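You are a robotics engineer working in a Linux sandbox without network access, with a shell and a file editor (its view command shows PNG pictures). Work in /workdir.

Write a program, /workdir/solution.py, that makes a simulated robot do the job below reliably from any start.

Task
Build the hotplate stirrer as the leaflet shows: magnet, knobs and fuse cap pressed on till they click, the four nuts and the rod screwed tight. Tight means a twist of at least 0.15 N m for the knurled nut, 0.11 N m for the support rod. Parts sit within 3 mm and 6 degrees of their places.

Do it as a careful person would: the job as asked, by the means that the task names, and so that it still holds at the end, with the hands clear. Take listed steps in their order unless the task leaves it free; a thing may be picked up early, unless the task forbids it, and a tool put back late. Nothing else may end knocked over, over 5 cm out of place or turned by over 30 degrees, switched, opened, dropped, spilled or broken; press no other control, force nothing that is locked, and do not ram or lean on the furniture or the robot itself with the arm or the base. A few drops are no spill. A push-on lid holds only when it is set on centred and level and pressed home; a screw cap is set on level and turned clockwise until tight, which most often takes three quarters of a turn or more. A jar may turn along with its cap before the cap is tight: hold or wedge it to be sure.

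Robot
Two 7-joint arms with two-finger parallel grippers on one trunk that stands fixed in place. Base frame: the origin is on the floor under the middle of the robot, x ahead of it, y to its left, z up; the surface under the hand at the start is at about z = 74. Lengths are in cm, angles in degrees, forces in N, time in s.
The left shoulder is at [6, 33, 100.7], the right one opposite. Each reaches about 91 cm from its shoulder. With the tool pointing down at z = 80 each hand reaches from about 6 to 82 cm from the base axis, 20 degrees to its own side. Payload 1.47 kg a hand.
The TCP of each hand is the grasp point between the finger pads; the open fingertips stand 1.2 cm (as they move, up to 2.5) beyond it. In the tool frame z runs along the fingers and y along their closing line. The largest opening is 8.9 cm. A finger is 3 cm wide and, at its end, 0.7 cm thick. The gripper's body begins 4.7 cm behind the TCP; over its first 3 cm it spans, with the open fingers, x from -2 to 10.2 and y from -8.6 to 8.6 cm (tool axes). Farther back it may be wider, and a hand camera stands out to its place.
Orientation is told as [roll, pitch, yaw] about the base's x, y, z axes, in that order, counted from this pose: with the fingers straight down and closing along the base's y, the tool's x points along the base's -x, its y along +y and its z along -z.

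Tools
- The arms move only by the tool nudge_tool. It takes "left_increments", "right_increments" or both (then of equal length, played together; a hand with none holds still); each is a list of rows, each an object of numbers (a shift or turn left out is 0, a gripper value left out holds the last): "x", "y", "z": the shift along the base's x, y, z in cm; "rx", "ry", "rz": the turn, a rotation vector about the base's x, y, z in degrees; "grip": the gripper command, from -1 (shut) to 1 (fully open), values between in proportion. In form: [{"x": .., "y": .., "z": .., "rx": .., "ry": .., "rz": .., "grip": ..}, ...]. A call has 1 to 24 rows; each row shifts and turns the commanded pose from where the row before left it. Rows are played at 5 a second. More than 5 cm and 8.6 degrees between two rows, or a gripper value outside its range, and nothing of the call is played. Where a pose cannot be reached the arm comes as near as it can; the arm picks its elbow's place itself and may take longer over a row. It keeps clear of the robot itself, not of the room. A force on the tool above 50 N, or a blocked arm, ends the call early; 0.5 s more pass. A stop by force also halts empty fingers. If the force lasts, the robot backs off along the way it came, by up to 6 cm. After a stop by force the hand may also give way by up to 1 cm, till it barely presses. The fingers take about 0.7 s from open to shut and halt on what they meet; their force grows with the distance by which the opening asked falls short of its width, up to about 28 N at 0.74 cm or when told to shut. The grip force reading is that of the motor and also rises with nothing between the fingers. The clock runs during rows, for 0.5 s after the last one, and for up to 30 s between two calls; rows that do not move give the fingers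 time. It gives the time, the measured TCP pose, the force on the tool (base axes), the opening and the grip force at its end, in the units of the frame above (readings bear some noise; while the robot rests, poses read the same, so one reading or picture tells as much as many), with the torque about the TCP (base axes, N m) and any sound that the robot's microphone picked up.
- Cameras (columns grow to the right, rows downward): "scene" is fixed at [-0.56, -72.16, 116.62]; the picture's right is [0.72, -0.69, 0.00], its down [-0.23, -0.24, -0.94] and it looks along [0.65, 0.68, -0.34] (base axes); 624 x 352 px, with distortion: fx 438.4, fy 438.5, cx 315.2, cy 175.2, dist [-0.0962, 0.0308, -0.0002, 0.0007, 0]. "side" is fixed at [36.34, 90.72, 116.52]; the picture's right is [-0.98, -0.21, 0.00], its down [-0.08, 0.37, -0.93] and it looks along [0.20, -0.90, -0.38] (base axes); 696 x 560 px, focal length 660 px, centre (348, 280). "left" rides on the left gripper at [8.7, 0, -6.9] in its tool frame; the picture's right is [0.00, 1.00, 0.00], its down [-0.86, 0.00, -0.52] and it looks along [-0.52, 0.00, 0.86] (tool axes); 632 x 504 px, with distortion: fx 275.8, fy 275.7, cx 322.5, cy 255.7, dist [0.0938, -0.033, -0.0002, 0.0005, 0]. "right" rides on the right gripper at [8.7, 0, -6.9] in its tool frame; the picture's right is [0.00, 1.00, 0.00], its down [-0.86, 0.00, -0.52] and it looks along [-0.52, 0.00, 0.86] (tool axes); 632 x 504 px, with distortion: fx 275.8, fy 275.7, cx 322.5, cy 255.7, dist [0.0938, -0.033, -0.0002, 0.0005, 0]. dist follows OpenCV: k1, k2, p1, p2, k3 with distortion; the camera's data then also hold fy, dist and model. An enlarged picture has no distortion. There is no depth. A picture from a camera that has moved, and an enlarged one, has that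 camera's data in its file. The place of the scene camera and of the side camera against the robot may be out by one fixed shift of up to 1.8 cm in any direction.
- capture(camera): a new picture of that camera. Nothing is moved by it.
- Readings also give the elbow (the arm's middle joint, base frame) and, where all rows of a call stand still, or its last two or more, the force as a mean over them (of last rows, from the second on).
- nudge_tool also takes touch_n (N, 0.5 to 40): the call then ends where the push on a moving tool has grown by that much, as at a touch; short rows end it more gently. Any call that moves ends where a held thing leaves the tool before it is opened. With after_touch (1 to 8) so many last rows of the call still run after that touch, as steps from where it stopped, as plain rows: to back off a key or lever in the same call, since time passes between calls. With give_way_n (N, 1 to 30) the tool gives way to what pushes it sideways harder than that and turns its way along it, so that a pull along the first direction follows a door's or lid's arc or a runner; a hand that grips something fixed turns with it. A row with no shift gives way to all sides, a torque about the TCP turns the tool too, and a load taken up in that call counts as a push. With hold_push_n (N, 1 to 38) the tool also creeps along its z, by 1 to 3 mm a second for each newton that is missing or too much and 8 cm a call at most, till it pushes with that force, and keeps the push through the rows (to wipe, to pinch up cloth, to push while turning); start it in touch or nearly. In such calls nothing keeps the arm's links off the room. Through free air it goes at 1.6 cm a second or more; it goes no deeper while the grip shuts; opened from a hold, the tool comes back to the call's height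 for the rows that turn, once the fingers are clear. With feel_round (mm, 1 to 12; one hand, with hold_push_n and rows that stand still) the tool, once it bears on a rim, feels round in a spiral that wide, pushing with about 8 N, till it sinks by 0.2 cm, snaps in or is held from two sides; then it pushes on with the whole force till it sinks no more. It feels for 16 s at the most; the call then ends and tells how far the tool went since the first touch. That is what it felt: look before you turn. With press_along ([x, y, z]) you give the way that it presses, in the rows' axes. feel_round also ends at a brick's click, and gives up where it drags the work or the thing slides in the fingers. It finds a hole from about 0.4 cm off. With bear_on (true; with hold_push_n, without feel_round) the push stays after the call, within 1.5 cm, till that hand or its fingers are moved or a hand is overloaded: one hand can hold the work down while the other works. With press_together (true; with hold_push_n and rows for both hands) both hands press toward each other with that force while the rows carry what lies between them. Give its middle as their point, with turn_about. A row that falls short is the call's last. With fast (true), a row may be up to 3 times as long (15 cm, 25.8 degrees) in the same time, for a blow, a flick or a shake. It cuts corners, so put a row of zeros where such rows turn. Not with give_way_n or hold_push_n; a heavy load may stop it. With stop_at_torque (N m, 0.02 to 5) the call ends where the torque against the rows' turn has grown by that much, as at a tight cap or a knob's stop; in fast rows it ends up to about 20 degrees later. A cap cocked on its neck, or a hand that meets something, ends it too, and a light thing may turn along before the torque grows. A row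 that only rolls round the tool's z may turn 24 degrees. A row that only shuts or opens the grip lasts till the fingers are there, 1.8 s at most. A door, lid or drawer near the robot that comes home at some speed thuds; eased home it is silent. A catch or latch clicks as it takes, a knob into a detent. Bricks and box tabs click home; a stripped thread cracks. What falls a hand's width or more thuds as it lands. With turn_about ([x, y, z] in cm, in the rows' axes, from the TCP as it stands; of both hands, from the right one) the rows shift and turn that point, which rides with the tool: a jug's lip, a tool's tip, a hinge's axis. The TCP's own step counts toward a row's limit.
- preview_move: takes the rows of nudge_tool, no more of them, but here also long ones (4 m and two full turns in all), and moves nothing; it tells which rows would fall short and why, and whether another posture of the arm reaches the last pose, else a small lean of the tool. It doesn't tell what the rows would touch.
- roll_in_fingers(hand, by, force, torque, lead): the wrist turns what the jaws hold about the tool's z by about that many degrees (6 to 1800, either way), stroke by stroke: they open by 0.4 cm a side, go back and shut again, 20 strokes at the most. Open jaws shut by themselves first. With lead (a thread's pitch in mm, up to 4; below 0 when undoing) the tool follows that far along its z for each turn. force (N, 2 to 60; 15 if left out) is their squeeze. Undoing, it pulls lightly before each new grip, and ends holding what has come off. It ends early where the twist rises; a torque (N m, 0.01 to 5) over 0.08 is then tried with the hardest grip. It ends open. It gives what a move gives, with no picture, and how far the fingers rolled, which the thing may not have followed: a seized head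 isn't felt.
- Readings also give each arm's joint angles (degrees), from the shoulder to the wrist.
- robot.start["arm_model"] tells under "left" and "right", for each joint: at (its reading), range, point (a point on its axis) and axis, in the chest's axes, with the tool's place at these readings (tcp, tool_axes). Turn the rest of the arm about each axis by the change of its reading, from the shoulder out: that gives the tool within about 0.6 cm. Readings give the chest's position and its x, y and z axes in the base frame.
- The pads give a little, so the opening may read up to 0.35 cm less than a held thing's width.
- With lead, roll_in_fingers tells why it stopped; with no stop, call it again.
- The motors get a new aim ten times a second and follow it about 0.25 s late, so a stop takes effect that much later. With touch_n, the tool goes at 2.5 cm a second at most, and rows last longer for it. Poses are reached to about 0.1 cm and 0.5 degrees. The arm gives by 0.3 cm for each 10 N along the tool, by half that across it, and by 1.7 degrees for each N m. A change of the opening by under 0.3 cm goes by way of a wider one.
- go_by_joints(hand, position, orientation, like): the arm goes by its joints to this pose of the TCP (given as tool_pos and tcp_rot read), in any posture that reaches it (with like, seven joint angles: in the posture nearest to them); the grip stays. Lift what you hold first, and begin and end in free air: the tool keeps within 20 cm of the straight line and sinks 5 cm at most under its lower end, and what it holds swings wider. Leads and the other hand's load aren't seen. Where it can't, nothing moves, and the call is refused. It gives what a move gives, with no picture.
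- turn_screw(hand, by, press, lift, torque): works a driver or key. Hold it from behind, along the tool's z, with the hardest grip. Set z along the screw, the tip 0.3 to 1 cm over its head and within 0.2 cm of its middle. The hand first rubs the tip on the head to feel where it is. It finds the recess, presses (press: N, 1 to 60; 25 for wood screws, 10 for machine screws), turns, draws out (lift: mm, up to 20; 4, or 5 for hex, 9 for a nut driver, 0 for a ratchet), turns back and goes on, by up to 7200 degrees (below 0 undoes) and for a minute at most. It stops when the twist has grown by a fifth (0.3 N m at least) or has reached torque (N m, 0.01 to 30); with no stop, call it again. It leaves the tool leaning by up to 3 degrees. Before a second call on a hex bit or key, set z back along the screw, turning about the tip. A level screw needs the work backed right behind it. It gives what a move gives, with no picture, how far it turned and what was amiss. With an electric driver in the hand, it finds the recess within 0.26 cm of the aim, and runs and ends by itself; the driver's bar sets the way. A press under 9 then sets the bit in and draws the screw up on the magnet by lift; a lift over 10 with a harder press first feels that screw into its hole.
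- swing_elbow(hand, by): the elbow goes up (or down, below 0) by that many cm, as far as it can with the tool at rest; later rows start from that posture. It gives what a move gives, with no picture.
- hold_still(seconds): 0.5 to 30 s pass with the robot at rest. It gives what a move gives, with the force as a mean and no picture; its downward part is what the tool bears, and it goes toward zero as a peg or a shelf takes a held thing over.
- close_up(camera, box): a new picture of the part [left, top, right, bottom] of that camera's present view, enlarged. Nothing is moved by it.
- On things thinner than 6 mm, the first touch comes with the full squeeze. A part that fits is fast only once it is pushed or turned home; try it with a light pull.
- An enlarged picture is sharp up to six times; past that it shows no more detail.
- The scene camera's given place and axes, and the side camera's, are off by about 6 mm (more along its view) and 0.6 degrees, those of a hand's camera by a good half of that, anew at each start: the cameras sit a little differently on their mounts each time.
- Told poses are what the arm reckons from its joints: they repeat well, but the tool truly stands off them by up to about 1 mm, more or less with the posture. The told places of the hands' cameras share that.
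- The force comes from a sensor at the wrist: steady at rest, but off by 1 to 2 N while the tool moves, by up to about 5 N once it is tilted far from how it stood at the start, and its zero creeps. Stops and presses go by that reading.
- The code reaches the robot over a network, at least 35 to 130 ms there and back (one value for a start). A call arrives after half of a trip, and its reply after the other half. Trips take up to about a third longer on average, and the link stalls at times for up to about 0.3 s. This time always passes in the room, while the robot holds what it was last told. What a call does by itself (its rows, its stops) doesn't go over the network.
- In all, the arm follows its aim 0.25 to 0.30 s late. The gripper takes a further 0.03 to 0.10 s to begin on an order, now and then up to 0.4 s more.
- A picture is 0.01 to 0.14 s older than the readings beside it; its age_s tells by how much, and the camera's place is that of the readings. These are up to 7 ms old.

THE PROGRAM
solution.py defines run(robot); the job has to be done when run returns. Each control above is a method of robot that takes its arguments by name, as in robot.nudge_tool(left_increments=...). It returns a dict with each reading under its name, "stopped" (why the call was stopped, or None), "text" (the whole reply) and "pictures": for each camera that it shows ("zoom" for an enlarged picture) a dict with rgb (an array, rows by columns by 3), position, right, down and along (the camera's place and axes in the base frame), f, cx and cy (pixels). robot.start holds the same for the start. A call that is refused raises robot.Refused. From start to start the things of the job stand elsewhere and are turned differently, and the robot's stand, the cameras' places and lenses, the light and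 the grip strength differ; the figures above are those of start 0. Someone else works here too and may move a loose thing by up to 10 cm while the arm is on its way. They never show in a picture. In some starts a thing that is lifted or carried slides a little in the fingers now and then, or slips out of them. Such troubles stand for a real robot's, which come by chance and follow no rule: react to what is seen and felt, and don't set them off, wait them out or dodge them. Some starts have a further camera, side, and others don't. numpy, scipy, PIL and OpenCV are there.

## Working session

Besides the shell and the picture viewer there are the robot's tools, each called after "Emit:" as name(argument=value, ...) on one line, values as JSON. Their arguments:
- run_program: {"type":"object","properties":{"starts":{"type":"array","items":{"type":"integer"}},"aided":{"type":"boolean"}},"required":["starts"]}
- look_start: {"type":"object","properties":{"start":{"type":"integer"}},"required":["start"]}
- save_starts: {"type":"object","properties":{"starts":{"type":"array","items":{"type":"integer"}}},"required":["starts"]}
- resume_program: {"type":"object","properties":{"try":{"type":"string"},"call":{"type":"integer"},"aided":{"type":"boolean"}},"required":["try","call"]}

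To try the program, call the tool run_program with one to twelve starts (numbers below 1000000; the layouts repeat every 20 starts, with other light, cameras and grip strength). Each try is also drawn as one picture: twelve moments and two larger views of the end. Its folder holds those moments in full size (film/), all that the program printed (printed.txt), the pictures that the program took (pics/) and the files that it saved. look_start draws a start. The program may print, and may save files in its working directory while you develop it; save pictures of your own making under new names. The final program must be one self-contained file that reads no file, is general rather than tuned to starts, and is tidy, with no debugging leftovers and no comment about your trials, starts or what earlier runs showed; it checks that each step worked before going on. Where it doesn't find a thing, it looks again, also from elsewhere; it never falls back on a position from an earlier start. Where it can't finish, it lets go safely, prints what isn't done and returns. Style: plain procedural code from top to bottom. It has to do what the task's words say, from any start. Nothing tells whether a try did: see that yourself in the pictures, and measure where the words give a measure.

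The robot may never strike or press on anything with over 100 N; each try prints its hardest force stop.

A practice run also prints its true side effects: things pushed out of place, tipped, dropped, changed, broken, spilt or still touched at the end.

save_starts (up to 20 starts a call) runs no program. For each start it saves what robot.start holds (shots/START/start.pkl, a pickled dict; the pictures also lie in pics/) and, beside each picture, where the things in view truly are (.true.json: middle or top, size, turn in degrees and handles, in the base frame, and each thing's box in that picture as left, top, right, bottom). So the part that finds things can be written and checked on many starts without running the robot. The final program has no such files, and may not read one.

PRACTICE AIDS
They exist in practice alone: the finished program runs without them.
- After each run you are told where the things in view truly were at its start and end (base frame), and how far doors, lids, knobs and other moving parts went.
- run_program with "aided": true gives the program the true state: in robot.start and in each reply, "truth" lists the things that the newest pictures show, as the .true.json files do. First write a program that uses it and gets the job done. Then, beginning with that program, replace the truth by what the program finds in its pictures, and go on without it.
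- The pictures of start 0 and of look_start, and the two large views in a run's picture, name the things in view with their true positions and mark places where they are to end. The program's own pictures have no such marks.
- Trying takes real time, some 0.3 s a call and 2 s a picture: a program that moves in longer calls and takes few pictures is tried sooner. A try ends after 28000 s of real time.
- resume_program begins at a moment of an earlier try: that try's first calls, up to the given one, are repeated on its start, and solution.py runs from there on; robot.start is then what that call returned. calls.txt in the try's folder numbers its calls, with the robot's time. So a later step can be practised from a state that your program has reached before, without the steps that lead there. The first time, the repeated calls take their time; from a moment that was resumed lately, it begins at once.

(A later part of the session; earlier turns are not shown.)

```bash
cd /workdir; cat src/00_head.py src/10_shapes.py src/30_find.py
```

```text
"""Builds the hotplate stirrer from its leaflet, guided by the two hand cameras and the wrist force.

Lengths are in cm and angles in degrees. A pose is a 4 x 4 matrix in the base frame.
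"""
import re
from contextlib import suppress
from itertools import chain, product

import cv2
import numpy as np
from scipy.spatial.transform import Rotation


# ---------------------------------------------------------------- shapes
# A shape stands on its origin, with z up. Its edges are rings (x, y, radius, z), frames (x0, x1, y0, y1, z, corner),
# lines (two ends) and the sides of its posts. Its solids are posts (x, y, radius, z0, z1) and blocks (x0 ... z1).
# step is the spacing of the points along its edges, rough how far the real edges may stray from them.
# The x of the housing, the board and the panel points to the stirrer's rear.

TABLE = 74.0
MAT = 0.6
SOCKET = 2.11
HOLES = [(5.0, 5.0), (5.0, -5.0), (-5.0, 5.0), (-5.0, -5.0)]
STUDS = [(SOCKET + x, y) for x, y in HOLES]
# The gripper's body, the box on its back and its camera, in the tool frame.
HAND_BLOCKS = [(-2, 2.2, -4.6, 4.6, -7.7, -4.7), (-3, 3, -4.6, 4.6, -14, -7.7), (-5, -3, -2.5, 2.5, -11.5, -7.3),
               (3, 6, -2, 2, -10.5, -7.5), (6, 10.2, -2.3, 2.3, -10, -5.9)]
SHAPES = {
    'hand': dict(blocks=HAND_BLOCKS + [(-1.6, 1.6, -3.8, 3.8, -3, 2.6), (-1.3, 1.3, -5.5, 5.5, -6.5, -2.4)],
                 posts=[(0, 0, 5.2, -30, -14)]),
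    'housing': dict(
        step=0.5, rough=0.04,
        frames=[(-12.86, 12.86, -7.76, 7.76, 5.75, 1.4), (-4.93, 9.49, -7.32, 7.32, 5.75, 0.9),
                (-12.33, -5.48, -7.32, 7.32, 5.75, 0.9)],
        rings=[(SOCKET, 0, 2.58, 2.29), (SOCKET, 0, 2.28, 2.29), (11.31, 5, 1.19, 7.1), (11.31, 5, 0.41, 7.1)]
        + [(x, y, 0.24, 9.32) for x, y in STUDS],
        posts=[(x, y, 0.3, 5.8, 9.3) for x, y in STUDS] + [(x, y, 0.88, 1.5, 5.8) for x, y in STUDS]
        + [(11.31, 5, 1.19, 5.8, 7.1), (11.31, -5, 1.07, 5.8, 7.3), (11.31, -5, 0.6, 7.3, 8.0)],
        blocks=[(-12.4, 12.4, 7.32, 7.76, 0, 5.72), (-12.4, 12.4, -7.76, -7.32, 0, 5.72),
                (-12.86, -12.33, -7.3, 7.3, 0, 5.72), (9.49, 12.86, -7.3, 7.3, 0, 5.72),
                (-5.48, -4.93, -7.3, 7.3, 0, 5.72), (-12.4, 12.4, -7.3, 7.3, 0, 1.4)]),
    'spacer': dict(
        step=0.12, rough=0.025, posts=[(0, 0, 0.8, 0, 2.0)],
        rings=[(0, 0, 0.8, 0.08), (0, 0, 0.78, 1.96), (0, 0, 0.35, 0.07), (0, 0, 0.35, 1.93)]),
    'nut': dict(
        step=0.12, rough=0.05, posts=[(0, 0, 1.08, 0, 1.0)],
        rings=[(0, 0, 1.03, 0.04), (0, 0, 1.03, 0.96), (0, 0, 0.33, 0.02), (0, 0, 0.33, 0.98)]),
    'red knob': dict(step=0.12, rough=0.07, posts=[(0, 0, 1.47, 0, 1.78)], rings=[(0, 0, 1.43, 0), (0, 0, 1.46, 1.75)]),
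    'cap': dict(step=0.1, rough=0.06, posts=[(0, 0, 1.03, 0, 2.0)], rings=[(0, 0, 1.0, 0), (0, 0, 1.02, 1.97)]),
    'magnet': dict(
        step=0.2, rough=0.03, posts=[(0, 0, 2.39, 0, 1.0)],
        rings=[(0, 0, 2.39, 0), (0, 0, 2.39, 1.0), (0, 0, 1.08, 1.0), (0, 0, 0.42, 1.0)]),
    'motor': dict(
        step=0.2, rough=0.03, posts=[(0, 0, 2.19, 0, 2.85), (0, 0, 0.25, 3.1, 4.1)],
        rings=[(0, 0, 2.19, z) for z in (0.2, 0.79, 2.18, 2.82)] + [(0, 0, 1.99, 3.03), (0, 0, 0.61, 3.11)]),
    'fuse': dict(step=0.06, rough=0.02, posts=[(0, 0, 0.31, 1.2, 3.15)], rings=[(0, 0, 0.24, 3.2), (0, 0, 0.31, 2.54)]),
    'rod': dict(
        step=0.3, rough=0.03, posts=[(0, 0, 0.5, 2.9, 21.1), (0, 0, 1.1, 1.3, 2.85)],
        rings=[(0, 0, 0.41, 21.2), (0, 0, 1.06, 2.9), (0, 0, 1.1, 1.3)]),
    'board': dict(
        step=0.3, rough=0.035,
        frames=[(-2.8, 2.8, -6.5, 6.5, 0.16, 0.4), (-0.885, 0.885, -1.78, 1.78, 1.98, 0.1), (1.55, 2.4, 2.2, 3.4, 1.0, 0.05)]
        + [(-1.29, 0.09, y - 0.69, y + 0.69, 1.15, 0.1) for y in (-4.62, 4.62)],
        rings=[(1.8, -5.57, 0.25, 0.16), (1.8, 5.57, 0.25, 0.16)],
        posts=[(-0.6, -4.62, 0.29, 1.15, 3.77), (-0.6, 4.62, 0.29, 1.15, 3.77)],
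        blocks=[(-2.8, 2.8, -6.5, 6.5, 0, 0.16), (-0.885, 0.885, -1.78, 1.78, 0.1, 1.98), (1.55, 2.4, 2.2, 3.4, 0.1, 1.0),
                (-1.29, 0.09, -5.31, -3.93, 0.1, 1.15), (-1.29, 0.09, 3.93, 5.31, 0.1, 1.15)]),
    'panel': dict(
        step=0.3, rough=0.035, frames=[(-3.8, 3.8, -7.59, 7.59, 0.33, 0.9), (-1.4, 1.13, -2.09, 2.09, 1.25, 0.2)],
        rings=[(-0.68, y, radius, 0.33) for y in (-4.6, 4.6) for radius in (1.76, 2.24)],
        blocks=[(-3.8, 3.8, -7.59, 7.59, 0, 0.33), (-1.3, 1.1, -2.09, 2.09, 0.3, 1.25)]),
    'shield': dict(
        step=0.4, rough=0.04, frames=[(-6.6, 6.6, -6.6, 6.6, 0.94, 0.3), (-6.6, 6.6, -6.6, 6.6, 0, 0.3)],
        rings=[(x, y, 0.36, 0.13) for x, y in HOLES],
        blocks=[(-6.6, 6.6, -6.6, 6.6, 0, 0.13), (-6.6, -6.45, -6.6, 6.6, 0, 0.94), (6.45, 6.6, -6.6, 6.6, 0, 0.94),
                (-6.6, 6.6, -6.6, -6.45, 0, 0.94), (-6.6, 6.6, 6.45, 6.6, 0, 0.94)]),
    'heater': dict(
        step=0.4, rough=0.04, frames=[(-6.3, 6.3, -6.3, 6.3, 0.34, 0.7)],
        rings=[(x, y, 0.366, 0.34) for x, y in HOLES] + [(0, 0, 0.99, 1.5), (0, 0, 4.19, 0.87), (0, 0, 2.56, 0.93)],
        posts=[(0, 0, 0.99, 0.34, 1.5)], blocks=[(-6.3, 6.3, -6.3, 6.3, 0, 0.34)]),
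    'top': dict(
        step=0.4, rough=0.05, frames=[(-6.79, 6.79, -6.79, 6.79, 2.3, 1.0), (-6.8, 6.8, -6.8, 6.8, 0, 1.0)],
        blocks=[(-6.8, 6.8, -6.8, 6.8, 0, 2.3)]),
    'parts mat': dict(
        step=0.7, rough=0.08,
        frames=[(-16.5, 16.5, -16.5, 16.5, MAT, 1.2), (0.7, 3.7, -12.1, -3.1, 1.4, 0.1), (9.6, 13.6, -11.1, -4.1, 1.4, 0.1)],
        posts=[(-4.9, y, 0.25, MAT, 1.3) for y in (11.9, 5.9, -0.1, -6.1)],
        blocks=[(-16.5, 16.5, -16.5, 16.5, 0, MAT), (0.7, 3.7, -12.1, -3.1, 0, 1.4), (9.6, 13.6, -11.1, -4.1, 0, 1.4)]),
    'plates mat': dict(
        step=0.7, rough=0.08, frames=[(-16.5, 16.5, -16.5, 16.5, MAT, 1.2)],
        posts=[(-4, -4.5, 0.77, MAT, 1.76), (-5.8, -12.5, 1.28, MAT, 1.9)],
        blocks=[(-16.5, 16.5, -16.5, 16.5, 0, MAT), (-12, -5, 5, 12, 0, 2.2), (5, 12, 5, 12, 0, 2.2), (5, 12, -12, -5, 0, 4.1)]),
    'tray': dict(step=0.7, rough=0.1, frames=[(-21.3, 21.3, -7, 7, MAT, 1.2)], blocks=[(-21.3, 21.3, -7, 7, 0, 2.2)]),
    'leaflet': dict(
        step=0.7, rough=0.1, lines=[(0, -21, 0.3, 0, 21, 0.3), (0, -21, 0.3, 15.4, -21, 28), (0, 21, 0.3, 15.4, 21, 28)],
        blocks=[(1.3 * i, 19, -21, 21, 0, 2.4 * (i + 1)) for i in range(13)]),
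}
SHAPES['blue knob'] = SHAPES['red knob']


def bounds_of(shape):
    """The block that holds all the solids of a shape."""
    solids = np.array(shape.get('blocks', []) + [(x - r, x + r, y - r, y + r, z0, z1) for x, y, r, z0, z1 in shape.get('posts', [])])
    return np.where([1, 0, 1, 0, 1, 0], solids.min(0), solids.max(0))


BOUNDS = {kind: bounds_of(shape) for kind, shape in SHAPES.items()}



# ---------------------------------------------------------------- finding things in pictures

# The ranges of L, a and b that a colour has once the light is evened out.
COLOURS = {
    'table': ((45, -4, 8), (80, 4, 17)), 'mat': ((36, -4, -9), (62, 3, -1.5)), 'paper': ((48, -6, -1), (100, 3, 7.5)),
    'white': ((72, -6, -3), (100, 4, 10.5)), 'black': ((0, -4, -7), (32, 5, 5)), 'red': ((15, 24, 5), (70, 90, 42)),
    'blue': ((10, -10, -90), (70, 40, -24)), 'gold': ((20, -9, 19), (100, 18, 90)), 'green': ((15, -90, 7), (70, -16, 60)),
    'teal': ((3, -25, -7), (60, -4.5, 6)), 'bright': ((69, -6, 1), (100, 4, 11))}

# For each kind: its colour, how high over the table that lies, and the ranges of its patch's narrow and wide side.
PATCHES = {
    'housing': ('teal', 3.5, (13, 26), (20, 38)),
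    'board': ('green', 1.2, (4, 7.5), (9, 15.5)), 'panel': ('white', 1.2, (6, 9.5), (11, 17.5)),
    'magnet': ('black', 1.1, (4.1, 5.8), (4.3, 7)),
    'red knob': ('red', 1.3, (2.2, 4), (2.7, 6)), 'blue knob': ('blue', 1.3, (2.2, 4), (2.7, 6)),
    'nut': ('gold', 0.9, (1.1, 2.9), (1.8, 4)), 'cap': ('black', 1.3, (1.7, 3.1), (1.9, 5)),
    'spacer': ('bright', 1.8, (0.8, 2.3), (1.1, 4.2))}

# Where the other things belong on their mat.
ON_MAT = {'top': (8.5, -8.5, 2.2), 'shield': (-8.5, 8.5, 2.2), 'heater': (8.5, 8.5, 2.2), 'rod': (-5.8, -12.5, MAT),
          'fuse': (-4.0, -4.5, MAT)}

# The smallest turn about its z after which a thing is the same again; 0 for round things.
SYMMETRY = {'housing': 360, 'board': 360, 'panel': 360, 'shield': 90, 'heater': 90, 'top': 90}
ONE_WAY_UP = ('cap', 'red knob', 'blue knob', 'nut')

CHART = np.stack(np.meshgrid(np.arange(10, 120, 0.5), np.arange(-85, 85, 0.5), TABLE + 0.3, indexing='ij'), -1)[:, :, 0]


def tip_reach(width):
    """How far the fingertips stand beyond the TCP at an opening."""
    return np.sqrt(5.5 ** 2 - (width / 2 - 0.89) ** 2) - 2.96


def finger_shape(width):
    """Both fingers in the tool frame, with the edges that the hand's camera sees."""
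    tip, lines, blocks = tip_reach(width), [], []
    for side in (-1, 1):
        y = lambda beyond: side * (width / 2 + beyond)
        lines += [(1.567, y(0.7), tip - 0.15, 1.567, y(0.7), tip - 1.0), (1.567, y(0.25), tip, 1.567, y(0.55), tip),
                  (1.1, y(0), tip + 0.12, -1.1, y(0), tip + 0.12), (-1.474, y(0), tip - 0.5, -1.474, y(0), tip - 3.4),
                  (0.76, y(1.4), tip - 1.5, 0.76, y(1.4), tip - 3.0)]
        for half, thick, start, end in ((1.55, 0.7, 3.6, 0), (0.8, 1.4, 4.5, 1.0), (1.0, 2.5, 5.5, 3.4)):
            blocks.append((-half, half, *sorted((y(0), y(thick))), tip - start, tip - end))
        blocks.append((-1.3, 1.3, *sorted((side * 1.0, side * (4.5 + 0.4 * width))), -6.5, tip - 5.0))
    return dict(step=0.1, rough=0.02, lines=lines, blocks=blocks)


def camera_error(view, width):
    """How a hand's camera sits off its told place, from a view of the fingers given in the tool frame."""
    shape = dict(finger_shape(width), blocks=[])
    guesses = scan(view, shape, [pose_of([0, 0, z]) for z in np.arange(-1.2, 1.25, 0.1)], 1.3, 0.06)
    seen, support = best_fit([view], shape, best_of(guesses, 4), [0.4, 0.4, 0.4, 0.3, 0.3, 0.3], 0.08)
    # The pads' visible edges lie a little behind the ends of the fingers.
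    true_camera = shifted(np.linalg.inv(seen) @ view['camera'], [0.05, 0, -0.28])
    return np.linalg.inv(view['camera']) @ true_camera, support


def table_tint(views):
    """The table's colour in one camera, scaled to a green of 1."""
    pixels = np.concatenate([cv2.blur(view['rgb'], (5, 5))[::4, ::4].reshape(-1, 3) for view in views]).astype(float)
    warmth = (pixels[:, 0] - pixels[:, 2]) / (pixels.sum(1) + 1)
    pale = (pixels.min(1) > 60) & (warmth < 0.17)
    warm = pixels[pale & (warmth > np.percentile(warmth[pale], 85))]
    return np.median(warm / warm[:, 1:2], 0).astype(np.float32)


def sort_colours(view, tint):
    """Adds to a view the mask of each colour, and the mask of all that the hand does not cover."""
    rows, columns = view['rgb'].shape[:2]
    grid = np.stack(np.meshgrid(np.arange(2, columns, 4), np.arange(2, rows, 4)), -1)
    ground = on_level(view, grid, TABLE).reshape(-1, 3)
    covered = behind(*view['hidden_by'][0], ground, view['camera'][:3, 3], 0.25).reshape(grid.shape[:2])
    view['open'] = cv2.resize(np.uint8(~covered), (columns, rows), interpolation=cv2.INTER_NEAREST)
    rgb = cv2.GaussianBlur(view['rgb'].astype(np.float32), (0, 0), 0.7) / tint
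    ratios, green = rgb[..., ::2] / (rgb[..., 1:2] + 0.5), rgb[..., 1]
    table = (np.abs(ratios - 1).max(2) < 0.035) * (green > 60) * view['open']
    mat = (np.abs(ratios - [0.89, 1.21]).max(2) < 0.035) * (green > 45) * view['open'] * 0.1
    sums = np.dstack([green * (table + mat / 0.74) + 0.015, table + mat + 0.0001]).astype(np.float32)
    sums = cv2.resize(cv2.GaussianBlur(cv2.resize(sums, (40, 32), interpolation=cv2.INTER_AREA), (0, 0), 4), (columns, rows))
    even = rgb * (sums[..., 1] / sums[..., 0])[..., None] * np.float32([170, 160, 140]) / 255
    lab = cv2.cvtColor(np.clip(even, 0, 1), cv2.COLOR_RGB2Lab)
    view['masks'] = {name: ((lab >= low) & (lab <= high)).all(2) * view['open'] for name, (low, high) in COLOURS.items()}
    view['warmth'] = lab[..., 2]
    view['masks']['bright'] &= lab[..., 0] > cv2.medianBlur(np.uint8(lab[..., 0]), 31) + 7


def patches_of(view, kind):
    """The middle of each patch in a view that has the colour and the size of a kind."""
    colour, height, narrow, wide = PATCHES[kind]
    size = 9 if kind == 'housing' else 3
    mask = cv2.morphologyEx(view['masks'][colour], cv2.MORPH_CLOSE, np.ones((size, size), np.uint8))
    cv2.drawContours(mask, cv2.findContours(mask, cv2.RETR_EXTERNAL, cv2.CHAIN_APPROX_NONE)[0], -1, 1, -1)
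    mask = cv2.morphologyEx(mask, cv2.MORPH_OPEN, np.ones((5, 5) if narrow[0] > 1.5 else (3, 3), np.uint8))
    found = []
    for contour in cv2.findContours(mask, cv2.RETR_EXTERNAL, cv2.CHAIN_APPROX_NONE)[0]:
        points = on_level(view, contour[:, 0], TABLE + height)[:, :2].astype(np.float32)
        (x, y), (a, b), angle = cv2.minAreaRect(points)
        sized = narrow[0] < min(a, b) < narrow[1] and wide[0] < max(a, b) < wide[1]
        if sized and cv2.contourArea(points) > 0.45 * a * b and gap((x, y), view['camera'][:3, 3]) < 60:
            found.append(np.array([x, y, TABLE + height]))
    return found


def motors_in(view):
    """The middle of each place in a view that has the motor's outline, with brass in the centre."""
    places = CHART[::12, ::12].reshape(-1, 3)
    places = places[in_picture(view, project(view, places)[0], -20) & (gap(places.T, view['camera'][:3, 3]) < 55)]
    spots = [[0, 0, 3.1]] + [1.4 * direction(way) + [0, 0, 3.0] for way in range(0, 360, 45)]
    found = []
    for pose in best_of(scan(view, SHAPES['motor'], [pose_of(place) for place in places], 3.1, 0.2), 10):
        warmth = sample(cv2.blur(view['warmth'], (3, 3)), project(view, carry(pose, spots))[0][None])[0]
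        if warmth[0] > np.median(warmth[1:]) + 3 and np.median(warmth[1:]) < 4:
            found.append(middle_of('motor', pose))
    return found


def chart_of(views):
    """For table, mat and paper: in what share of the views each cell of the chart has that colour."""
    sums = 0
    for view in views:
        pixels = project(view, CHART)[0]
        layers = np.dstack([view['masks'][name] for name in ('table', 'mat', 'paper')] + [view['open']])
        sums = sums + sample(layers.astype(np.float32), pixels) * in_picture(view, pixels)[..., None]
    return dict(zip(('table', 'mat', 'paper'), np.moveaxis(sums[..., :3] / np.maximum(sums[..., 3:], 0.5), 2, 0)))


def best_rectangle(chart, colour, depth, width, allowed):
    """The pose at which a rectangle of a colour stands out best from the table, and how well (0 to 1)."""
    best = (None, 0.0)
    for yaw in range(-20, 21, 2):
        cells = local(flat_pose(0, 0, 0, yaw), np.stack(np.meshgrid(*[np.arange(-26, 26.1, 0.5)] * 2, 0, indexing='ij'), -1))
        outside = (np.abs(cells[:, :, 0, :2]) - [depth / 2, width / 2]).max(2)
        kernel = -np.sign(outside) * (np.abs(outside) < 2)
        scores = cv2.filter2D(chart[colour] - chart['table'], -1, kernel / np.abs(kernel).sum(), borderType=cv2.BORDER_CONSTANT)
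        cell = np.unravel_index((scores * allowed).argmax(), scores.shape)
        if scores[cell] > best[1]:
            best = (flat_pose(*CHART[cell][:2], TABLE, yaw), scores[cell])
    return best


def stances(kind):
    """The ways in which a loose thing may be turned."""
    if kind in SYMMETRY:
        return [turn([0, 0, yaw]) for yaw in range(0, SYMMETRY[kind], 4)]
    steepest = 0 if kind in ('fuse', 'rod') else 36 if kind in ('motor', 'magnet') else 90
    return [turn([0, 0, way]) @ turn([0, tilt, 0]) for tilt in range(0, steepest + 1, 18)
            for way in np.linspace(0, 360, max(1, int(20 * np.sin(np.radians(tilt)))), endpoint=False)]


def measure(views, kind, middle, span):
    """The pose of a thing whose middle lies within a span of the given point, and the share of its edges found."""
    shape = SHAPES[kind]
    step = max(0.6 * shape['step'], span / 15)
    guesses = [centred(kind, middle, axes) for axes in stances(kind)]
    results = scan_together(views, shape, guesses, span, step)
    guesses = best_of(results, 4)
    stands = kind in ('housing', 'fuse', 'rod')
    if SYMMETRY.get(kind) == 360:
        # Turned end for end, such a thing shows much the same edges, so both ways round are tried.
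        guesses += best_of([result for result in results if result[1][:3, 0] @ guesses[0][:3, 0] < 0], 2)
    if not stands:
        tips = [np.eye(3)] + [turn(7 * direction(way)) for way in range(0, 360, 60)]
        tipped = [centred(kind, middle_of(kind, guess), tip @ guess[:3, :3]) for guess in guesses for tip in tips]
        guesses = best_of(scan_together(views, shape, tipped, 0.8, max(0.08, 0.5 * shape['step'])), 4) + guesses[4:]
    slack = [0.7, 0.7, 0.7, 0.2, 0.2, 4] if stands else [0.7, 0.7, 0.7, 10, 10, 10]
    pose, support = best_fit(views, shape, guesses, slack, 1.3 * step)
    if kind == 'housing':
        # Its studs look the same after each quarter turn about the motor's socket.
        turned = [pose @ flat_pose(SOCKET, 0, 0, yaw) @ pose_of([-SOCKET, 0, 0]) for yaw in range(0, 360, 90)]
        pose, support = best_fit(views, shape, turned, slack, 0.4)
    if support < 0.65 and kind == 'rod':
        # The rod has play in its stand, where it stays leaning once it is touched.
        guesses = [centred(kind, middle, turn(tilt * direction(way))) for tilt in (4, 7, 10) for way in range(0, 360, 120 // tilt)]
        leaning = best_fit(views, shape, best_of(scan_together(views, shape, guesses, 3.0, 0.2), 5), [0.5, 0.5, 0.5, 3, 3, 3], 0.3)
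        if leaning[1] > max(0.6, support + 0.2) and tilt_of(leaning[0]) > 2:
            return leaning
    if support < 0.85 and BOUNDS[kind][1] > 2:
        # The height is what the pictures tell least well, so other heights along the line of sight are tried too.
        sight = pose[:3, 3] - np.mean([view['camera'][:3, 3] for view in views], 0)
        guesses = [shifted(start, rise * sight / sight[2]) for start in (pose, guesses[0]) for rise in (-1.2, -0.8, -0.4, 0, 0.4, 0.8, 1.2)]
        guesses = best_of(scan_together(views, shape, guesses, 0.6, 0.15), 3) + guesses[:7]
        pose, support = best_fit(views, shape, guesses, slack, 0.4)
    if tilt_of(pose) < 25:
        level = centred(kind, middle_of(kind, pose), turn([0, 0, heading(pose[:3, 0])]))
        level, level_support = fit(views, shape, level, [0.3, 0.3, 0.3, 0.01, 0.01, 2], 0.1 if tilt_of(pose) < 1.5 else 0.25)
        if tilt_of(pose) < (1.5 if kind in SYMMETRY else 4) or level_support > support - 0.05:
            return level, level_support
    return pose, support


def end_for_end(kind, pose):
    return centred(kind, middle_of(kind, pose), pose[:3, :3] @ turn([180, 0, 0]))


def right_way_round(views, kind, pose, expected):
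    """The pose of a thing with its proper top as its top. An open end has a dark middle, a nut's underside a countersink."""
    radius, height = BOUNDS[kind][[1, 5]]
    ends = [pose, end_for_end(kind, pose)]
    eyes = [(local(end, view['camera'][:3, 3]) - [0, 0, height], view, index) for view in views for index, end in enumerate(ends)]
    _, best_view, index = max(eyes, key=lambda eye: eye[0][2] / np.linalg.norm(eye[0]))

    def lightness(view, *sizes):
        circles = [[size * direction(way) + [0, 0, height] for way in range(0, 360, 15)] for size in sizes]
        return sample(view['lab'], project(view, carry(ends[index], circles))[0])[..., 0]

    if kind != 'nut':
        is_top = np.median(lightness(best_view, 0.15)) > 0.55 * np.median(lightness(best_view, 0.85 * radius))
    elif tilt_of(ends[index]) > 50:
        is_top = ends[index][:3, 2] @ expected[:3, 2] > 0
    else:
        is_top = all(np.median(np.abs(lightness(view, 0.38) - lightness(view, 0.52)))
                     < 0.24 * np.percentile(lightness(view, 0.55, 0.7, 0.85), 90) for view in views)
    return ends[index if is_top else 1 - index]


def covered(things, view, point, margin=0.15):
    """Whether a known thing other than a mat stands at a point, or in front of it."""
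    eye = view['camera'][:3, 3]
    beyond = point + (point - eye) * 0.9 / np.linalg.norm(point - eye)
    return any(behind(dict(blocks=[BOUNDS[thing['kind']]]) if thing['kind'] in SYMMETRY else SHAPES[thing['kind']],
                      thing['pose'], [beyond], eye, margin)[0] for thing in things if not thing['kind'].endswith('mat'))


def showing(views, point, count):
    """The few views that show a point largest."""
    def size(view):
        pixel, scale = project(view, point)
        shown = in_picture(view, pixel, 2 * scale) and view['open'][int(pixel[1]), int(pixel[0])]
        return -scale * shown
    return [view for view in sorted(views, key=size)[:count] if size(view) < 0]


def hints_of(view, kind, things):
    """The points in a view at which the middle of a thing of a kind may lie."""
    if kind in PATCHES:
        hints = patches_of(view, kind)
    elif kind in ON_MAT:
        mats = [thing['pose'] for thing in things if thing['kind'] == 'plates mat']
        hints = [middle_of(kind, mat @ pose_of(ON_MAT[kind])) for mat in mats]
    else:
        hints = motors_in(view)
    return [hint for hint in hints if kind in ON_MAT or not covered(things, view, hint)]


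def sightings(views, kind, things):
    """The poses at which things of a kind seem to be, apart from the known things; the likeliest first."""
    radius = BOUNDS[kind][1]
    groups = []
    for view in views:
        for hint in hints_of(view, kind, things):
            group = next((group for group in groups if gap(group[0][1], hint) < radius + 0.8), None)
            if group is None:
                groups.append(group := [])
            group.append((project(view, hint)[1] ** 2, hint))
    results = []
    for group in groups:
        weights, hints = zip(*group)
        middle = np.average(hints, 0, weights)
        seen_in = showing([view for view in views if kind in ON_MAT or not covered(things, view, middle)], middle, 3)
        if not seen_in:
            continue
        if radius > 2 or kind == 'rod':
            pose, merit = measure(seen_in, kind, middle, 3.0 if kind == 'housing' else 1.5)
            if merit < 0.45 and kind in ON_MAT:
                # It does not seem to be on its stand, so the search is widened.
                moved, support = measure(seen_in, kind, middle - [0, 0, 1], 11)
                taken = any(gap(moved[:3, 3], thing['pose'][:3, 3]) < 3 for thing in things if thing['kind'] in ON_MAT)
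                if support > 0.55 and not taken:
                    pose, merit = moved, support
        else:
            pose = centred(kind, middle, np.eye(3))
            merit = min(1.0, sum(weights) / sum(project(view, middle)[1] ** 2 for view in seen_in)) + 0.01 * len(hints)
        if merit > 0.3 and pose[2, 3] > TABLE - 1.2:
            results.append((merit, pose))
    return sorted(results, key=lambda result: -result[0])


def find_furniture(views, chart):
    """The mats, the trays and the leaflet, as far as the views show them."""
    x, y = CHART[..., 0], CHART[..., 1]
    papered = cv2.blur(chart['paper'], (71, 19)) > 0.6
    things = []
    for kind, colour, depth, width, allowed in (
            ('plates mat', 'mat', 33, 33, (x > 35) & (y > 5)), ('parts mat', 'mat', 33, 33, (x > 35) & (y < -5)),
            ('tray', 'mat', 42.6, 14, (x > 55) & (y > 35)), ('tray', 'mat', 42.6, 14, (x > 55) & (y < -35)),
            ('leaflet', 'paper', 12, 42, (x > 60) & (x < 104) & (np.abs(y) < 25) & papered)):
        pose, contrast = best_rectangle(chart, colour, depth, width, allowed)
        if contrast > 0.2:
            pose = pose @ pose_of([-depth / 2 if kind == 'leaflet' else 0, 0, 0])
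            things.append(dict(kind=kind, pose=fit(views, SHAPES[kind], pose, [1.5, 1.5, 0.01, 0.01, 0.01, 3], 1.0)[0]))
    return things
```

```bash
cd /workdir; cat src/40_room.py src/50_move.py
```

```text
# ---------------------------------------------------------------- reach and room

SIDE = {'left': 1, 'right': -1}
OTHER = {'left': 'right', 'right': 'left'}
DOWN = np.diag([-1.0, 1.0, -1.0])
ARM_LENGTH, WRIST_OFFSET, HAND_LENGTH = 64.9, 7.6, 24.7


def wrist_of(job, hand, tool):
    """The middle of the wrist, which stands off the tool's axis toward the shoulder."""
    shoulder = local(tool, job['shoulder'][hand])
    return carry(tool, WRIST_OFFSET * direction(heading(shoulder)) - [0, 0, HAND_LENGTH])


def spare_reach(job, hand, tool):
    """By how much the arm could stretch further; below 0 where it is too short, too folded or too far across the trunk."""
    arm = wrist_of(job, hand, tool) - job['shoulder'][hand]
    return min(ARM_LENGTH - np.linalg.norm(arm), np.linalg.norm(arm) - 18, (75 + SIDE[hand] * heading(arm)) / 3)


def winding(job, hand, tool):
    """How far the last joint is turned: between its stops near 5 and 355, where the camera is toward the shoulder."""
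    return SIDE[hand] * heading(local(tool, job['shoulder'][hand])) % 360


def pointing_down(job, hand, position, wound, lean=0.0):
    """A tool pose with a given winding, leaning away from the shoulder."""
    away = heading(position - job['shoulder'][hand])
    return pose_of(position, turn(-lean * direction(away + 90)) @ turn([0, 0, away + SIDE[hand] * wound]) @ DOWN)


def surface(shape, step, margin):
    """Points on the solids of a shape, each with the margin that it needs as a fourth number."""
    ticks = lambda a, b: np.linspace(a, b, 2 + int((b - a) / step))
    points = []
    for x0, x1, y0, y1, z0, z1 in shape.get('blocks', ()):
        grid = np.stack(np.meshgrid(ticks(x0, x1), ticks(y0, y1), ticks(z0, z1)), -1).reshape(-1, 3)
        points += list(grid[((grid == [x0, y0, z0]) | (grid == [x1, y1, z1])).any(1)])
    for x, y, radius, z0, z1 in shape.get('posts', ()):
        points += [radius * direction(way) + [x, y, z] for way in range(0, 360, 30) for z in ticks(z0, z1)]
    return np.column_stack([points, np.full(len(points), margin)])


def hand_points(width):
    """Points all over a hand at an opening, in the tool frame."""
    blocks = finger_shape(width)['blocks']
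    wrist = [[0, 0, -z, 5.2] for z in range(15, 28, 2)]
    return np.vstack([surface(dict(blocks=blocks[0::4] + blocks[1::4]), 0.45, 0.07),
                      surface(dict(blocks=blocks[2::4] + blocks[3::4]), 0.9, 0.3),
                      surface(dict(blocks=HAND_BLOCKS), 1.3, 0.7), wrist])


def distance_to(shape, points):
    """How far points, given in the frame of a shape, lie outside its solids."""
    overs = [np.maximum(np.array(block[0::2]) - points, points - block[1::2]) for block in shape.get('blocks', ())]
    overs += [np.column_stack([gap(points.T, (x, y)) - radius, np.maximum(z0 - points[:, 2], points[:, 2] - z1)])
              for x, y, radius, z0, z1 in shape.get('posts', ())]
    return np.min([np.linalg.norm(np.maximum(over, 0), axis=1) + np.minimum(over.max(1), 0) for over in overs], 0)


def room_at(things, points, margins):
    """How much room each point has to the table and the things, beyond its margin; 2 cm at the most."""
    room = np.minimum(points[:, 2] - TABLE - margins, 2.0)
    for thing in things:
        shape, inner = SHAPES[thing['kind']], local(thing['pose'], points)
        bounds = BOUNDS[thing['kind']]
        near = np.maximum(bounds[0::2] - inner, inner - bounds[1::2]).max(1) < margins + 2
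        if near.any():
            room[near] = np.minimum(room[near], distance_to(shape, inner[near]) - margins[near])
    return room


def arm_room(job, hand, tool, points, things):
    """The room of points given in the tool frame, and of the forearm."""
    wrist = wrist_of(job, hand, tool)
    along = job['shoulder'][hand] + [0, 0, 10] - wrist
    forearm = wrist + np.outer(np.arange(0, 30, 3), along / np.linalg.norm(along))
    return room_at(things, np.vstack([carry(tool, points[:, :3]), forearm]), np.r_[points[:, 3], np.full(len(forearm), 5.5)])


def ground_at(job, places):
    """The height of the table or of the mats, with all that is fixed on them, under each place."""
    heights = np.full(len(places), TABLE)
    for thing in things_of(job, 'plates mat', 'parts mat', 'tray'):
        shape, (x, y, _) = SHAPES[thing['kind']], local(thing['pose'], places).T
        for x0, x1, y0, y1, _, top in shape['blocks'] + [(a - r, a + r, b - r, b + r, 0, z) for a, b, r, _, z in shape.get('posts', ())]:
            heights = np.maximum(heights, (TABLE + top) * ((x > x0) & (x < x1) & (y > y0) & (y < y1)))
    return heights


def things_of(job, *kinds):
    return [thing for thing in job['things'] if thing['kind'] in kinds]


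def all_but(job, subject):
    return [thing for thing in job['things'] if thing is not subject]


# ---------------------------------------------------------------- moving and looking

def note(job, reply):
    """Keeps the readings of a reply, and whether the last click heard was one that holds."""
    job['read'].update({name: value for name, value in reply.items() if name.startswith(('left_', 'right_'))})
    for sound in re.findall(r'snap|pop', ' '.join(line for line in reply['text'].split('\n') if line.startswith('heard'))):
        job['clicked'] = sound == 'snap'
    return reply


def tool_of(job, hand):
    axes = Rotation.from_euler('xyz', job['read'][hand + '_tcp_rot'], degrees=True).as_matrix() @ DOWN
    return pose_of(job['read'][hand + '_tool_pos'], axes)


def width_of(job, hand):
    return float(np.clip(job['read'][hand + '_width'], 0, 8.88))


def grip_row(width):
    return {'grip': float(np.clip(width / 4.44 - 1, -1, 1))}


def held_by(job, hand):
    return job['held'] if job['held'] and job['held']['hand'] == hand else None


def let_fall(job, thing):
    """Notes that a thing has fallen, and lies somewhere round the place below."""
    points = surface(SHAPES[thing['kind']], 1.0, 0)
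    while room_at(all_but(job, thing), carry(thing['pose'], points[:, :3]), points[:, 3]).min() > 0.3:
        thing['pose'] = shifted(thing['pose'], [0, 0, -0.25])
    thing['fallen'] = True


def play(job, hand, rows, **options):
    """Plays any number of rows. Tells whether they were stopped, and raises where a carried thing is lost."""
    held = held_by(job, hand)
    for done in range(0, len(rows), 24):
        reply = note(job, job['robot'].nudge_tool(**{hand + '_increments': rows[done:done + 24]}, **options))
        if held:
            held['thing']['pose'] = tool_of(job, hand) @ held['pose']
            if width_of(job, hand) < held['width'] - 0.3 or 'left the tool' in (reply['stopped'] or ''):
                job['held'] = None
                let_fall(job, held['thing'])
                raise RuntimeError(f"the {held['thing']['kind']} has left the fingers")
        if reply['stopped']:
            return True
    return False


def rows_along(poses):
    steps = [np.r_[b[:3, 3] - a[:3, 3], turn_vector(b[:3, :3] @ a[:3, :3].T)] for a, b in zip(poses, poses[1:])]
    return [dict(zip(('x', 'y', 'z', 'rx', 'ry', 'rz'), map(float, step))) for step in steps]


def between(start, goal, step, angle=8.0, roll=None):
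    """The poses on the straight way to a goal. The tool rolls about its z by the amount nearest to the given one."""
    swing = np.cross(start[:3, 2], goal[:3, 2])
    swing = swing / (np.linalg.norm(swing) + 1e-9) * np.degrees(np.arccos(np.clip(start[:3, 2] @ goal[:3, 2], -1, 1)))
    least = heading((turn(swing) @ start[:3, :3]).T @ goal[:3, 0])
    roll = least if roll is None else roll + wrapped(least - roll)
    shift = goal[:3, 3] - start[:3, 3]
    count = int(max(1, np.ceil(np.linalg.norm(shift) / step), np.ceil(np.hypot(roll, np.linalg.norm(swing)) / angle)))
    return [pose_of(start[:3, 3] + share * shift, turn(share * swing) @ start[:3, :3] @ turn([0, 0, share * roll]))
            for share in np.arange(1, count + 1) / count]


def move_to(job, hand, goal, step=2.0, angle=6.0, **options):
    start = tool_of(job, hand)
    return play(job, hand, rows_along([start] + between(start, goal, step, angle)), **options)


def shift_by(job, hand, shift, step=2.0, **options):
    count = int(np.clip(np.ceil(np.linalg.norm(shift) / step), 1, 24))
    return play(job, hand, [dict(zip('xyz', map(float, np.array(shift) / count)))] * count, **options)


def settle(job, hand, goal, point=(0, 0, 0)):
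    """Brings the tool to a pose, and a point of its frame above all, as nearly as the arm can."""
    for _ in range(3):
        tool = tool_of(job, hand)
        if np.linalg.norm(carry(tool, point) - carry(goal, point)) < 0.06 and off_by(tool, goal) < 0.13:
            break
        move_to(job, hand, goal)


def within_reach(job, hand, tool):
    """A pose, drawn in toward the shoulder as far as the arm's length asks."""
    for _ in range(3):
        inward = (job['shoulder'][hand] - wrist_of(job, hand, tool)) * [1, 1, 0]
        lack = np.linalg.norm(job['shoulder'][hand] - wrist_of(job, hand, tool)) - ARM_LENGTH + 0.8
        tool = shifted(tool, max(lack, 0) * inward / np.linalg.norm(inward))
    return tool


def off_by(pose, goal):
    """How far a pose is off its goal; a degree counts as 2 mm."""
    return np.linalg.norm(pose[:3, 3] - goal[:3, 3]) + 0.2 * np.linalg.norm(turn_vector(pose[:3, :3] @ goal[:3, :3].T))


def wound_now(job, hand):
    """The hand's present winding. It lies beyond 0 or 360 where the elbow is swung to make up for it."""
    last_joint = job['read'][hand + '_joint angles'][6] + 180
    return last_joint + wrapped(winding(job, hand, tool_of(job, hand)) - last_joint)


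def route(job, hand, goal, width, roll):
    """The legs of a free way to a pose: straight, or else up and across, and then down, at the lowest clear height."""
    start, held = tool_of(job, hand), held_by(job, hand)
    points = np.vstack([hand_points(opening) for opening in {width_of(job, hand), width}])
    if held:
        # A load sags and sways in the fingers, and the more so the farther it stands out from them.
        load = carry(held['pose'], surface(SHAPES[held['thing']['kind']], 1.0, 0)[:, :3])
        points = np.vstack([points, np.column_stack([load, 0.2 + 0.2 * np.maximum(0, gap(load.T, (0, 0)) - 3)])])
    things = all_but(job, held and held['thing']) + [dict(kind='hand', pose=tool_of(job, OTHER[hand]))]
    # A light touch tips the rod in its stand, so it counts as taller than it is.
    things += [dict(rod, pose=shifted(rod['pose'], [0, 0, 1.5])) for rod in things if rod['kind'] == 'rod']
    # A wide swing of the tool may throw the arm off its way, so that is done well over the things.
    lowest = 93 if start[:3, 2] @ goal[:3, 2] < 0.85 else 0
    for height in [lowest] + list(np.arange(max(start[2, 3], goal[2, 3], lowest), 116, 2.5)):
        up, over = [shifted(end, [0, 0, max(0, height - end[2, 3])]) for end in (start, goal)]
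        across = [within_reach(job, hand, pose) for pose in between(up, over, 3.0, 7.5, roll)]
        if all(arm_room(job, hand, pose, points, things).min() > 1.0 for pose in across[:None if height else -1]):
            break
    rise = [within_reach(job, hand, pose) for pose in between(start, up, 3.0)] if up[2, 3] > start[2, 3] else []
    if over[2, 3] <= goal[2, 3]:
        return [rise + rise[-1:] + across + [goal]]
    return [rise + rise[-1:] + across, [within_reach(job, hand, pose) for pose in between(over, goal, 2.5)] + [goal]]


def follow(job, hand, poses, width=None):
    """Moves through some poses. Tells whether the tool got to the last one."""
    rows = rows_along([tool_of(job, hand)] + poses)
    if width is not None:
        rows[min(2, len(rows) - 1)].update(grip_row(width))
    if play(job, hand, rows):
        raise RuntimeError(f'the {hand} arm met something')
    return off_by(tool_of(job, hand), poses[-1]) < 1.0


def cramped(job, hand):
    """Whether the shoulder has turned over, or the elbow has sunk to one side."""
    joints, tool = job['read'][hand + '_joint angles'], tool_of(job, hand)
    inward = -SIDE[hand] * heading(tool[:3, 3] - job['shoulder'][hand])
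    return abs(joints[0] - inward) > 80 or (abs(joints[4]) > 80 and tilt_of(tool) > 150)


def rest_pose(job, hand, outward=25.0, wound=100.0, height=104.0):
    place = job['shoulder'][hand] * [1, 1, 0] + 56 * direction(SIDE[hand] * outward) + [0, 0, height]
    return pointing_down(job, hand, place, wound)


def ease(job, hand, goal):
    """Rises over all things, and swings the arm into its plain posture, elbow on top, on the way to a goal."""
    held, tool = held_by(job, hand), tool_of(job, hand)
    tops = [carry(thing['pose'], [0, 0, BOUNDS[thing['kind']][5]])[2] for thing in all_but(job, held and held['thing'])
            if thing['kind'] in COUNTS]
    height = max([96] + tops) + 8 if not held else max(104, max(tops) + 6 + np.linalg.norm(held['pose'][:3, 3]))
    if tool[2, 3] < height - 1:
        follow(job, hand, [within_reach(job, hand, pose) for pose in between(tool, shifted(tool, [0, 0, height - tool[2, 3]]), 3.0)])
    outward, wound = SIDE[hand] * heading(goal[:3, 3] - job['shoulder'][hand]), np.clip(winding(job, hand, goal), 15, 345)
    poses = [rest_pose(job, hand, angle, wound, height) for angle in (outward, outward / 2 + 12, 25)]
    for pose in [pose for pose in poses[:2] if gap(pose[:3, 3], tool_of(job, OTHER[hand])[:3, 3]) > 35] + poses[2:]:
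        orientation = Rotation.from_matrix(pose[:3, :3] @ DOWN).as_euler('xyz', degrees=True).tolist()
        like = np.array([-SIDE[hand] * heading(pose[:3, 3] - job['shoulder'][hand]), 20, 0, 85, 0, 75, wound - 180]).tolist()
        with suppress(job['robot'].Refused):
            return note(job, job['robot'].go_by_joints(hand=hand, position=pose[:3, 3].tolist(), orientation=orientation, like=like))
    with suppress(job['robot'].Refused):
        note(job, job['robot'].swing_elbow(hand=hand, by=20))


def travel(job, hand, goal, width=None):
    """Goes to a pose through free air, and sets the opening on the way."""
    for again in (False, True):
        if again or cramped(job, hand):
            ease(job, hand, goal)
        roll = SIDE[hand] * (wound_now(job, hand) - winding(job, hand, goal))
        legs = route(job, hand, goal, width or width_of(job, hand), roll)
        if all(follow(job, hand, leg, width) and (again or not cramped(job, hand)) for leg in legs):
            return
    raise RuntimeError(f'the {hand} arm did not get to {goal[:3, 3].round()}')


def park(job, hand):
    goal = rest_pose(job, hand, wound=np.clip(wound_now(job, hand), 30, 330))
    if gap(tool_of(job, hand)[:3, 3], goal[:3, 3]) > 3:
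        travel(job, hand, goal)


def take_turn(job, hand):
    """Gets the other hand out of this one's way."""
    job['hand'] = OTHER[hand]
    park(job, OTHER[hand])
    job['hand'] = hand


def look(job, hand, middle=None, radius=None, subject=None):
    """A view from a hand's camera: all of it, or enlarged round a point. It knows what may hide the subject."""
    lens = job['lens'][hand]
    size = np.array(lens['rgb'].shape[1::-1], float)
    centre, half = size / 2, size / 2
    if middle is not None:
        seen = local(tool_of(job, hand) @ job['camera'][hand] @ job['camera_error'][hand], middle)
        flat = seen[:2] / max(seen[2], 1.0)
        half = half * np.clip(2 * lens['f'] * radius / max(seen[2], 1.0) / size[1], 1 / 6, 1)
        centre = np.clip(lens['f'] * flat * (1 + lens['dist'][0] * min(flat @ flat, 1)) + [lens['cx'], lens['cy']], half, size - half)
    box = np.clip(np.r_[centre - half, centre + half].round(), 0, np.r_[size, size])
    picture = note(job, job['robot'].close_up(camera=hand, box=[int(edge) for edge in box]))['pictures']['zoom']
    view = make_view(picture, job['camera_error'][hand])
    view['tool'] = make_view(picture)['camera'] @ np.linalg.inv(job['camera'][hand])
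    own = dict(blocks=finger_shape(width_of(job, hand))['blocks'] + HAND_BLOCKS[:2])
    near = [thing for thing in all_but(job, subject) if middle is None or gap(thing['pose'][:3, 3], middle) < radius + 16]
    view['hidden_by'] = [(own, view['tool'])] + [(SHAPES[thing['kind']], thing['pose']) for thing in near
                                                 if not thing['kind'].endswith('mat')]
    return view


def viewpoints(job, hand, thing, distance):
    """Two free tool poses from which the hand's camera sees a thing well, and from different sides."""
    middle = middle_of(thing['kind'], thing['pose'])
    bounds = BOUNDS[thing['kind']]
    marks = carry(thing['pose'], [[0.7 * x, 0.7 * y, 0.3 + 0.6 * z] for x in bounds[:2] for y in bounds[2:4] for z in bounds[4:]])
    others = [other for other in all_but(job, thing) if gap(other['pose'][:3, 3], middle) < 22 and other['pose'][2, 3] < middle[2] + 9]
    options = []
    for lean, back, wound in product((0, 25, 50), (0, 7, 14), range(20 + 10 * (job['setbacks'] % 3), 341, 30)):
        tool = pointing_down(job, hand, middle, wound, lean) @ pose_of([0, 0, -distance - back])
        if spare_reach(job, hand, tool) > 2:
            eye = (tool @ job['camera'][hand])[:3, 3]
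            hidden = np.any([behind(SHAPES[other['kind']], other['pose'], marks, eye, 0.1) for other in others] or [[False]], 0)
            options.append((lean / 30 + back / 7 + 4 * hidden.mean(), wound, eye, tool))
    points, chosen = hand_points(width_of(job, hand)), []
    last_wound, last_eye = wound_now(job, hand), np.zeros(3)
    for _ in range(2):
        for _, wound, eye, tool in sorted(options, key=lambda option: option[0] + abs(option[1] - last_wound) / 200):
            if np.linalg.norm(eye - last_eye) > 7 and arm_room(job, hand, tool, points, job['things']).min() > 1.2:
                chosen.append(tool)
                last_wound, last_eye = wound, eye
                break
    return chosen
```

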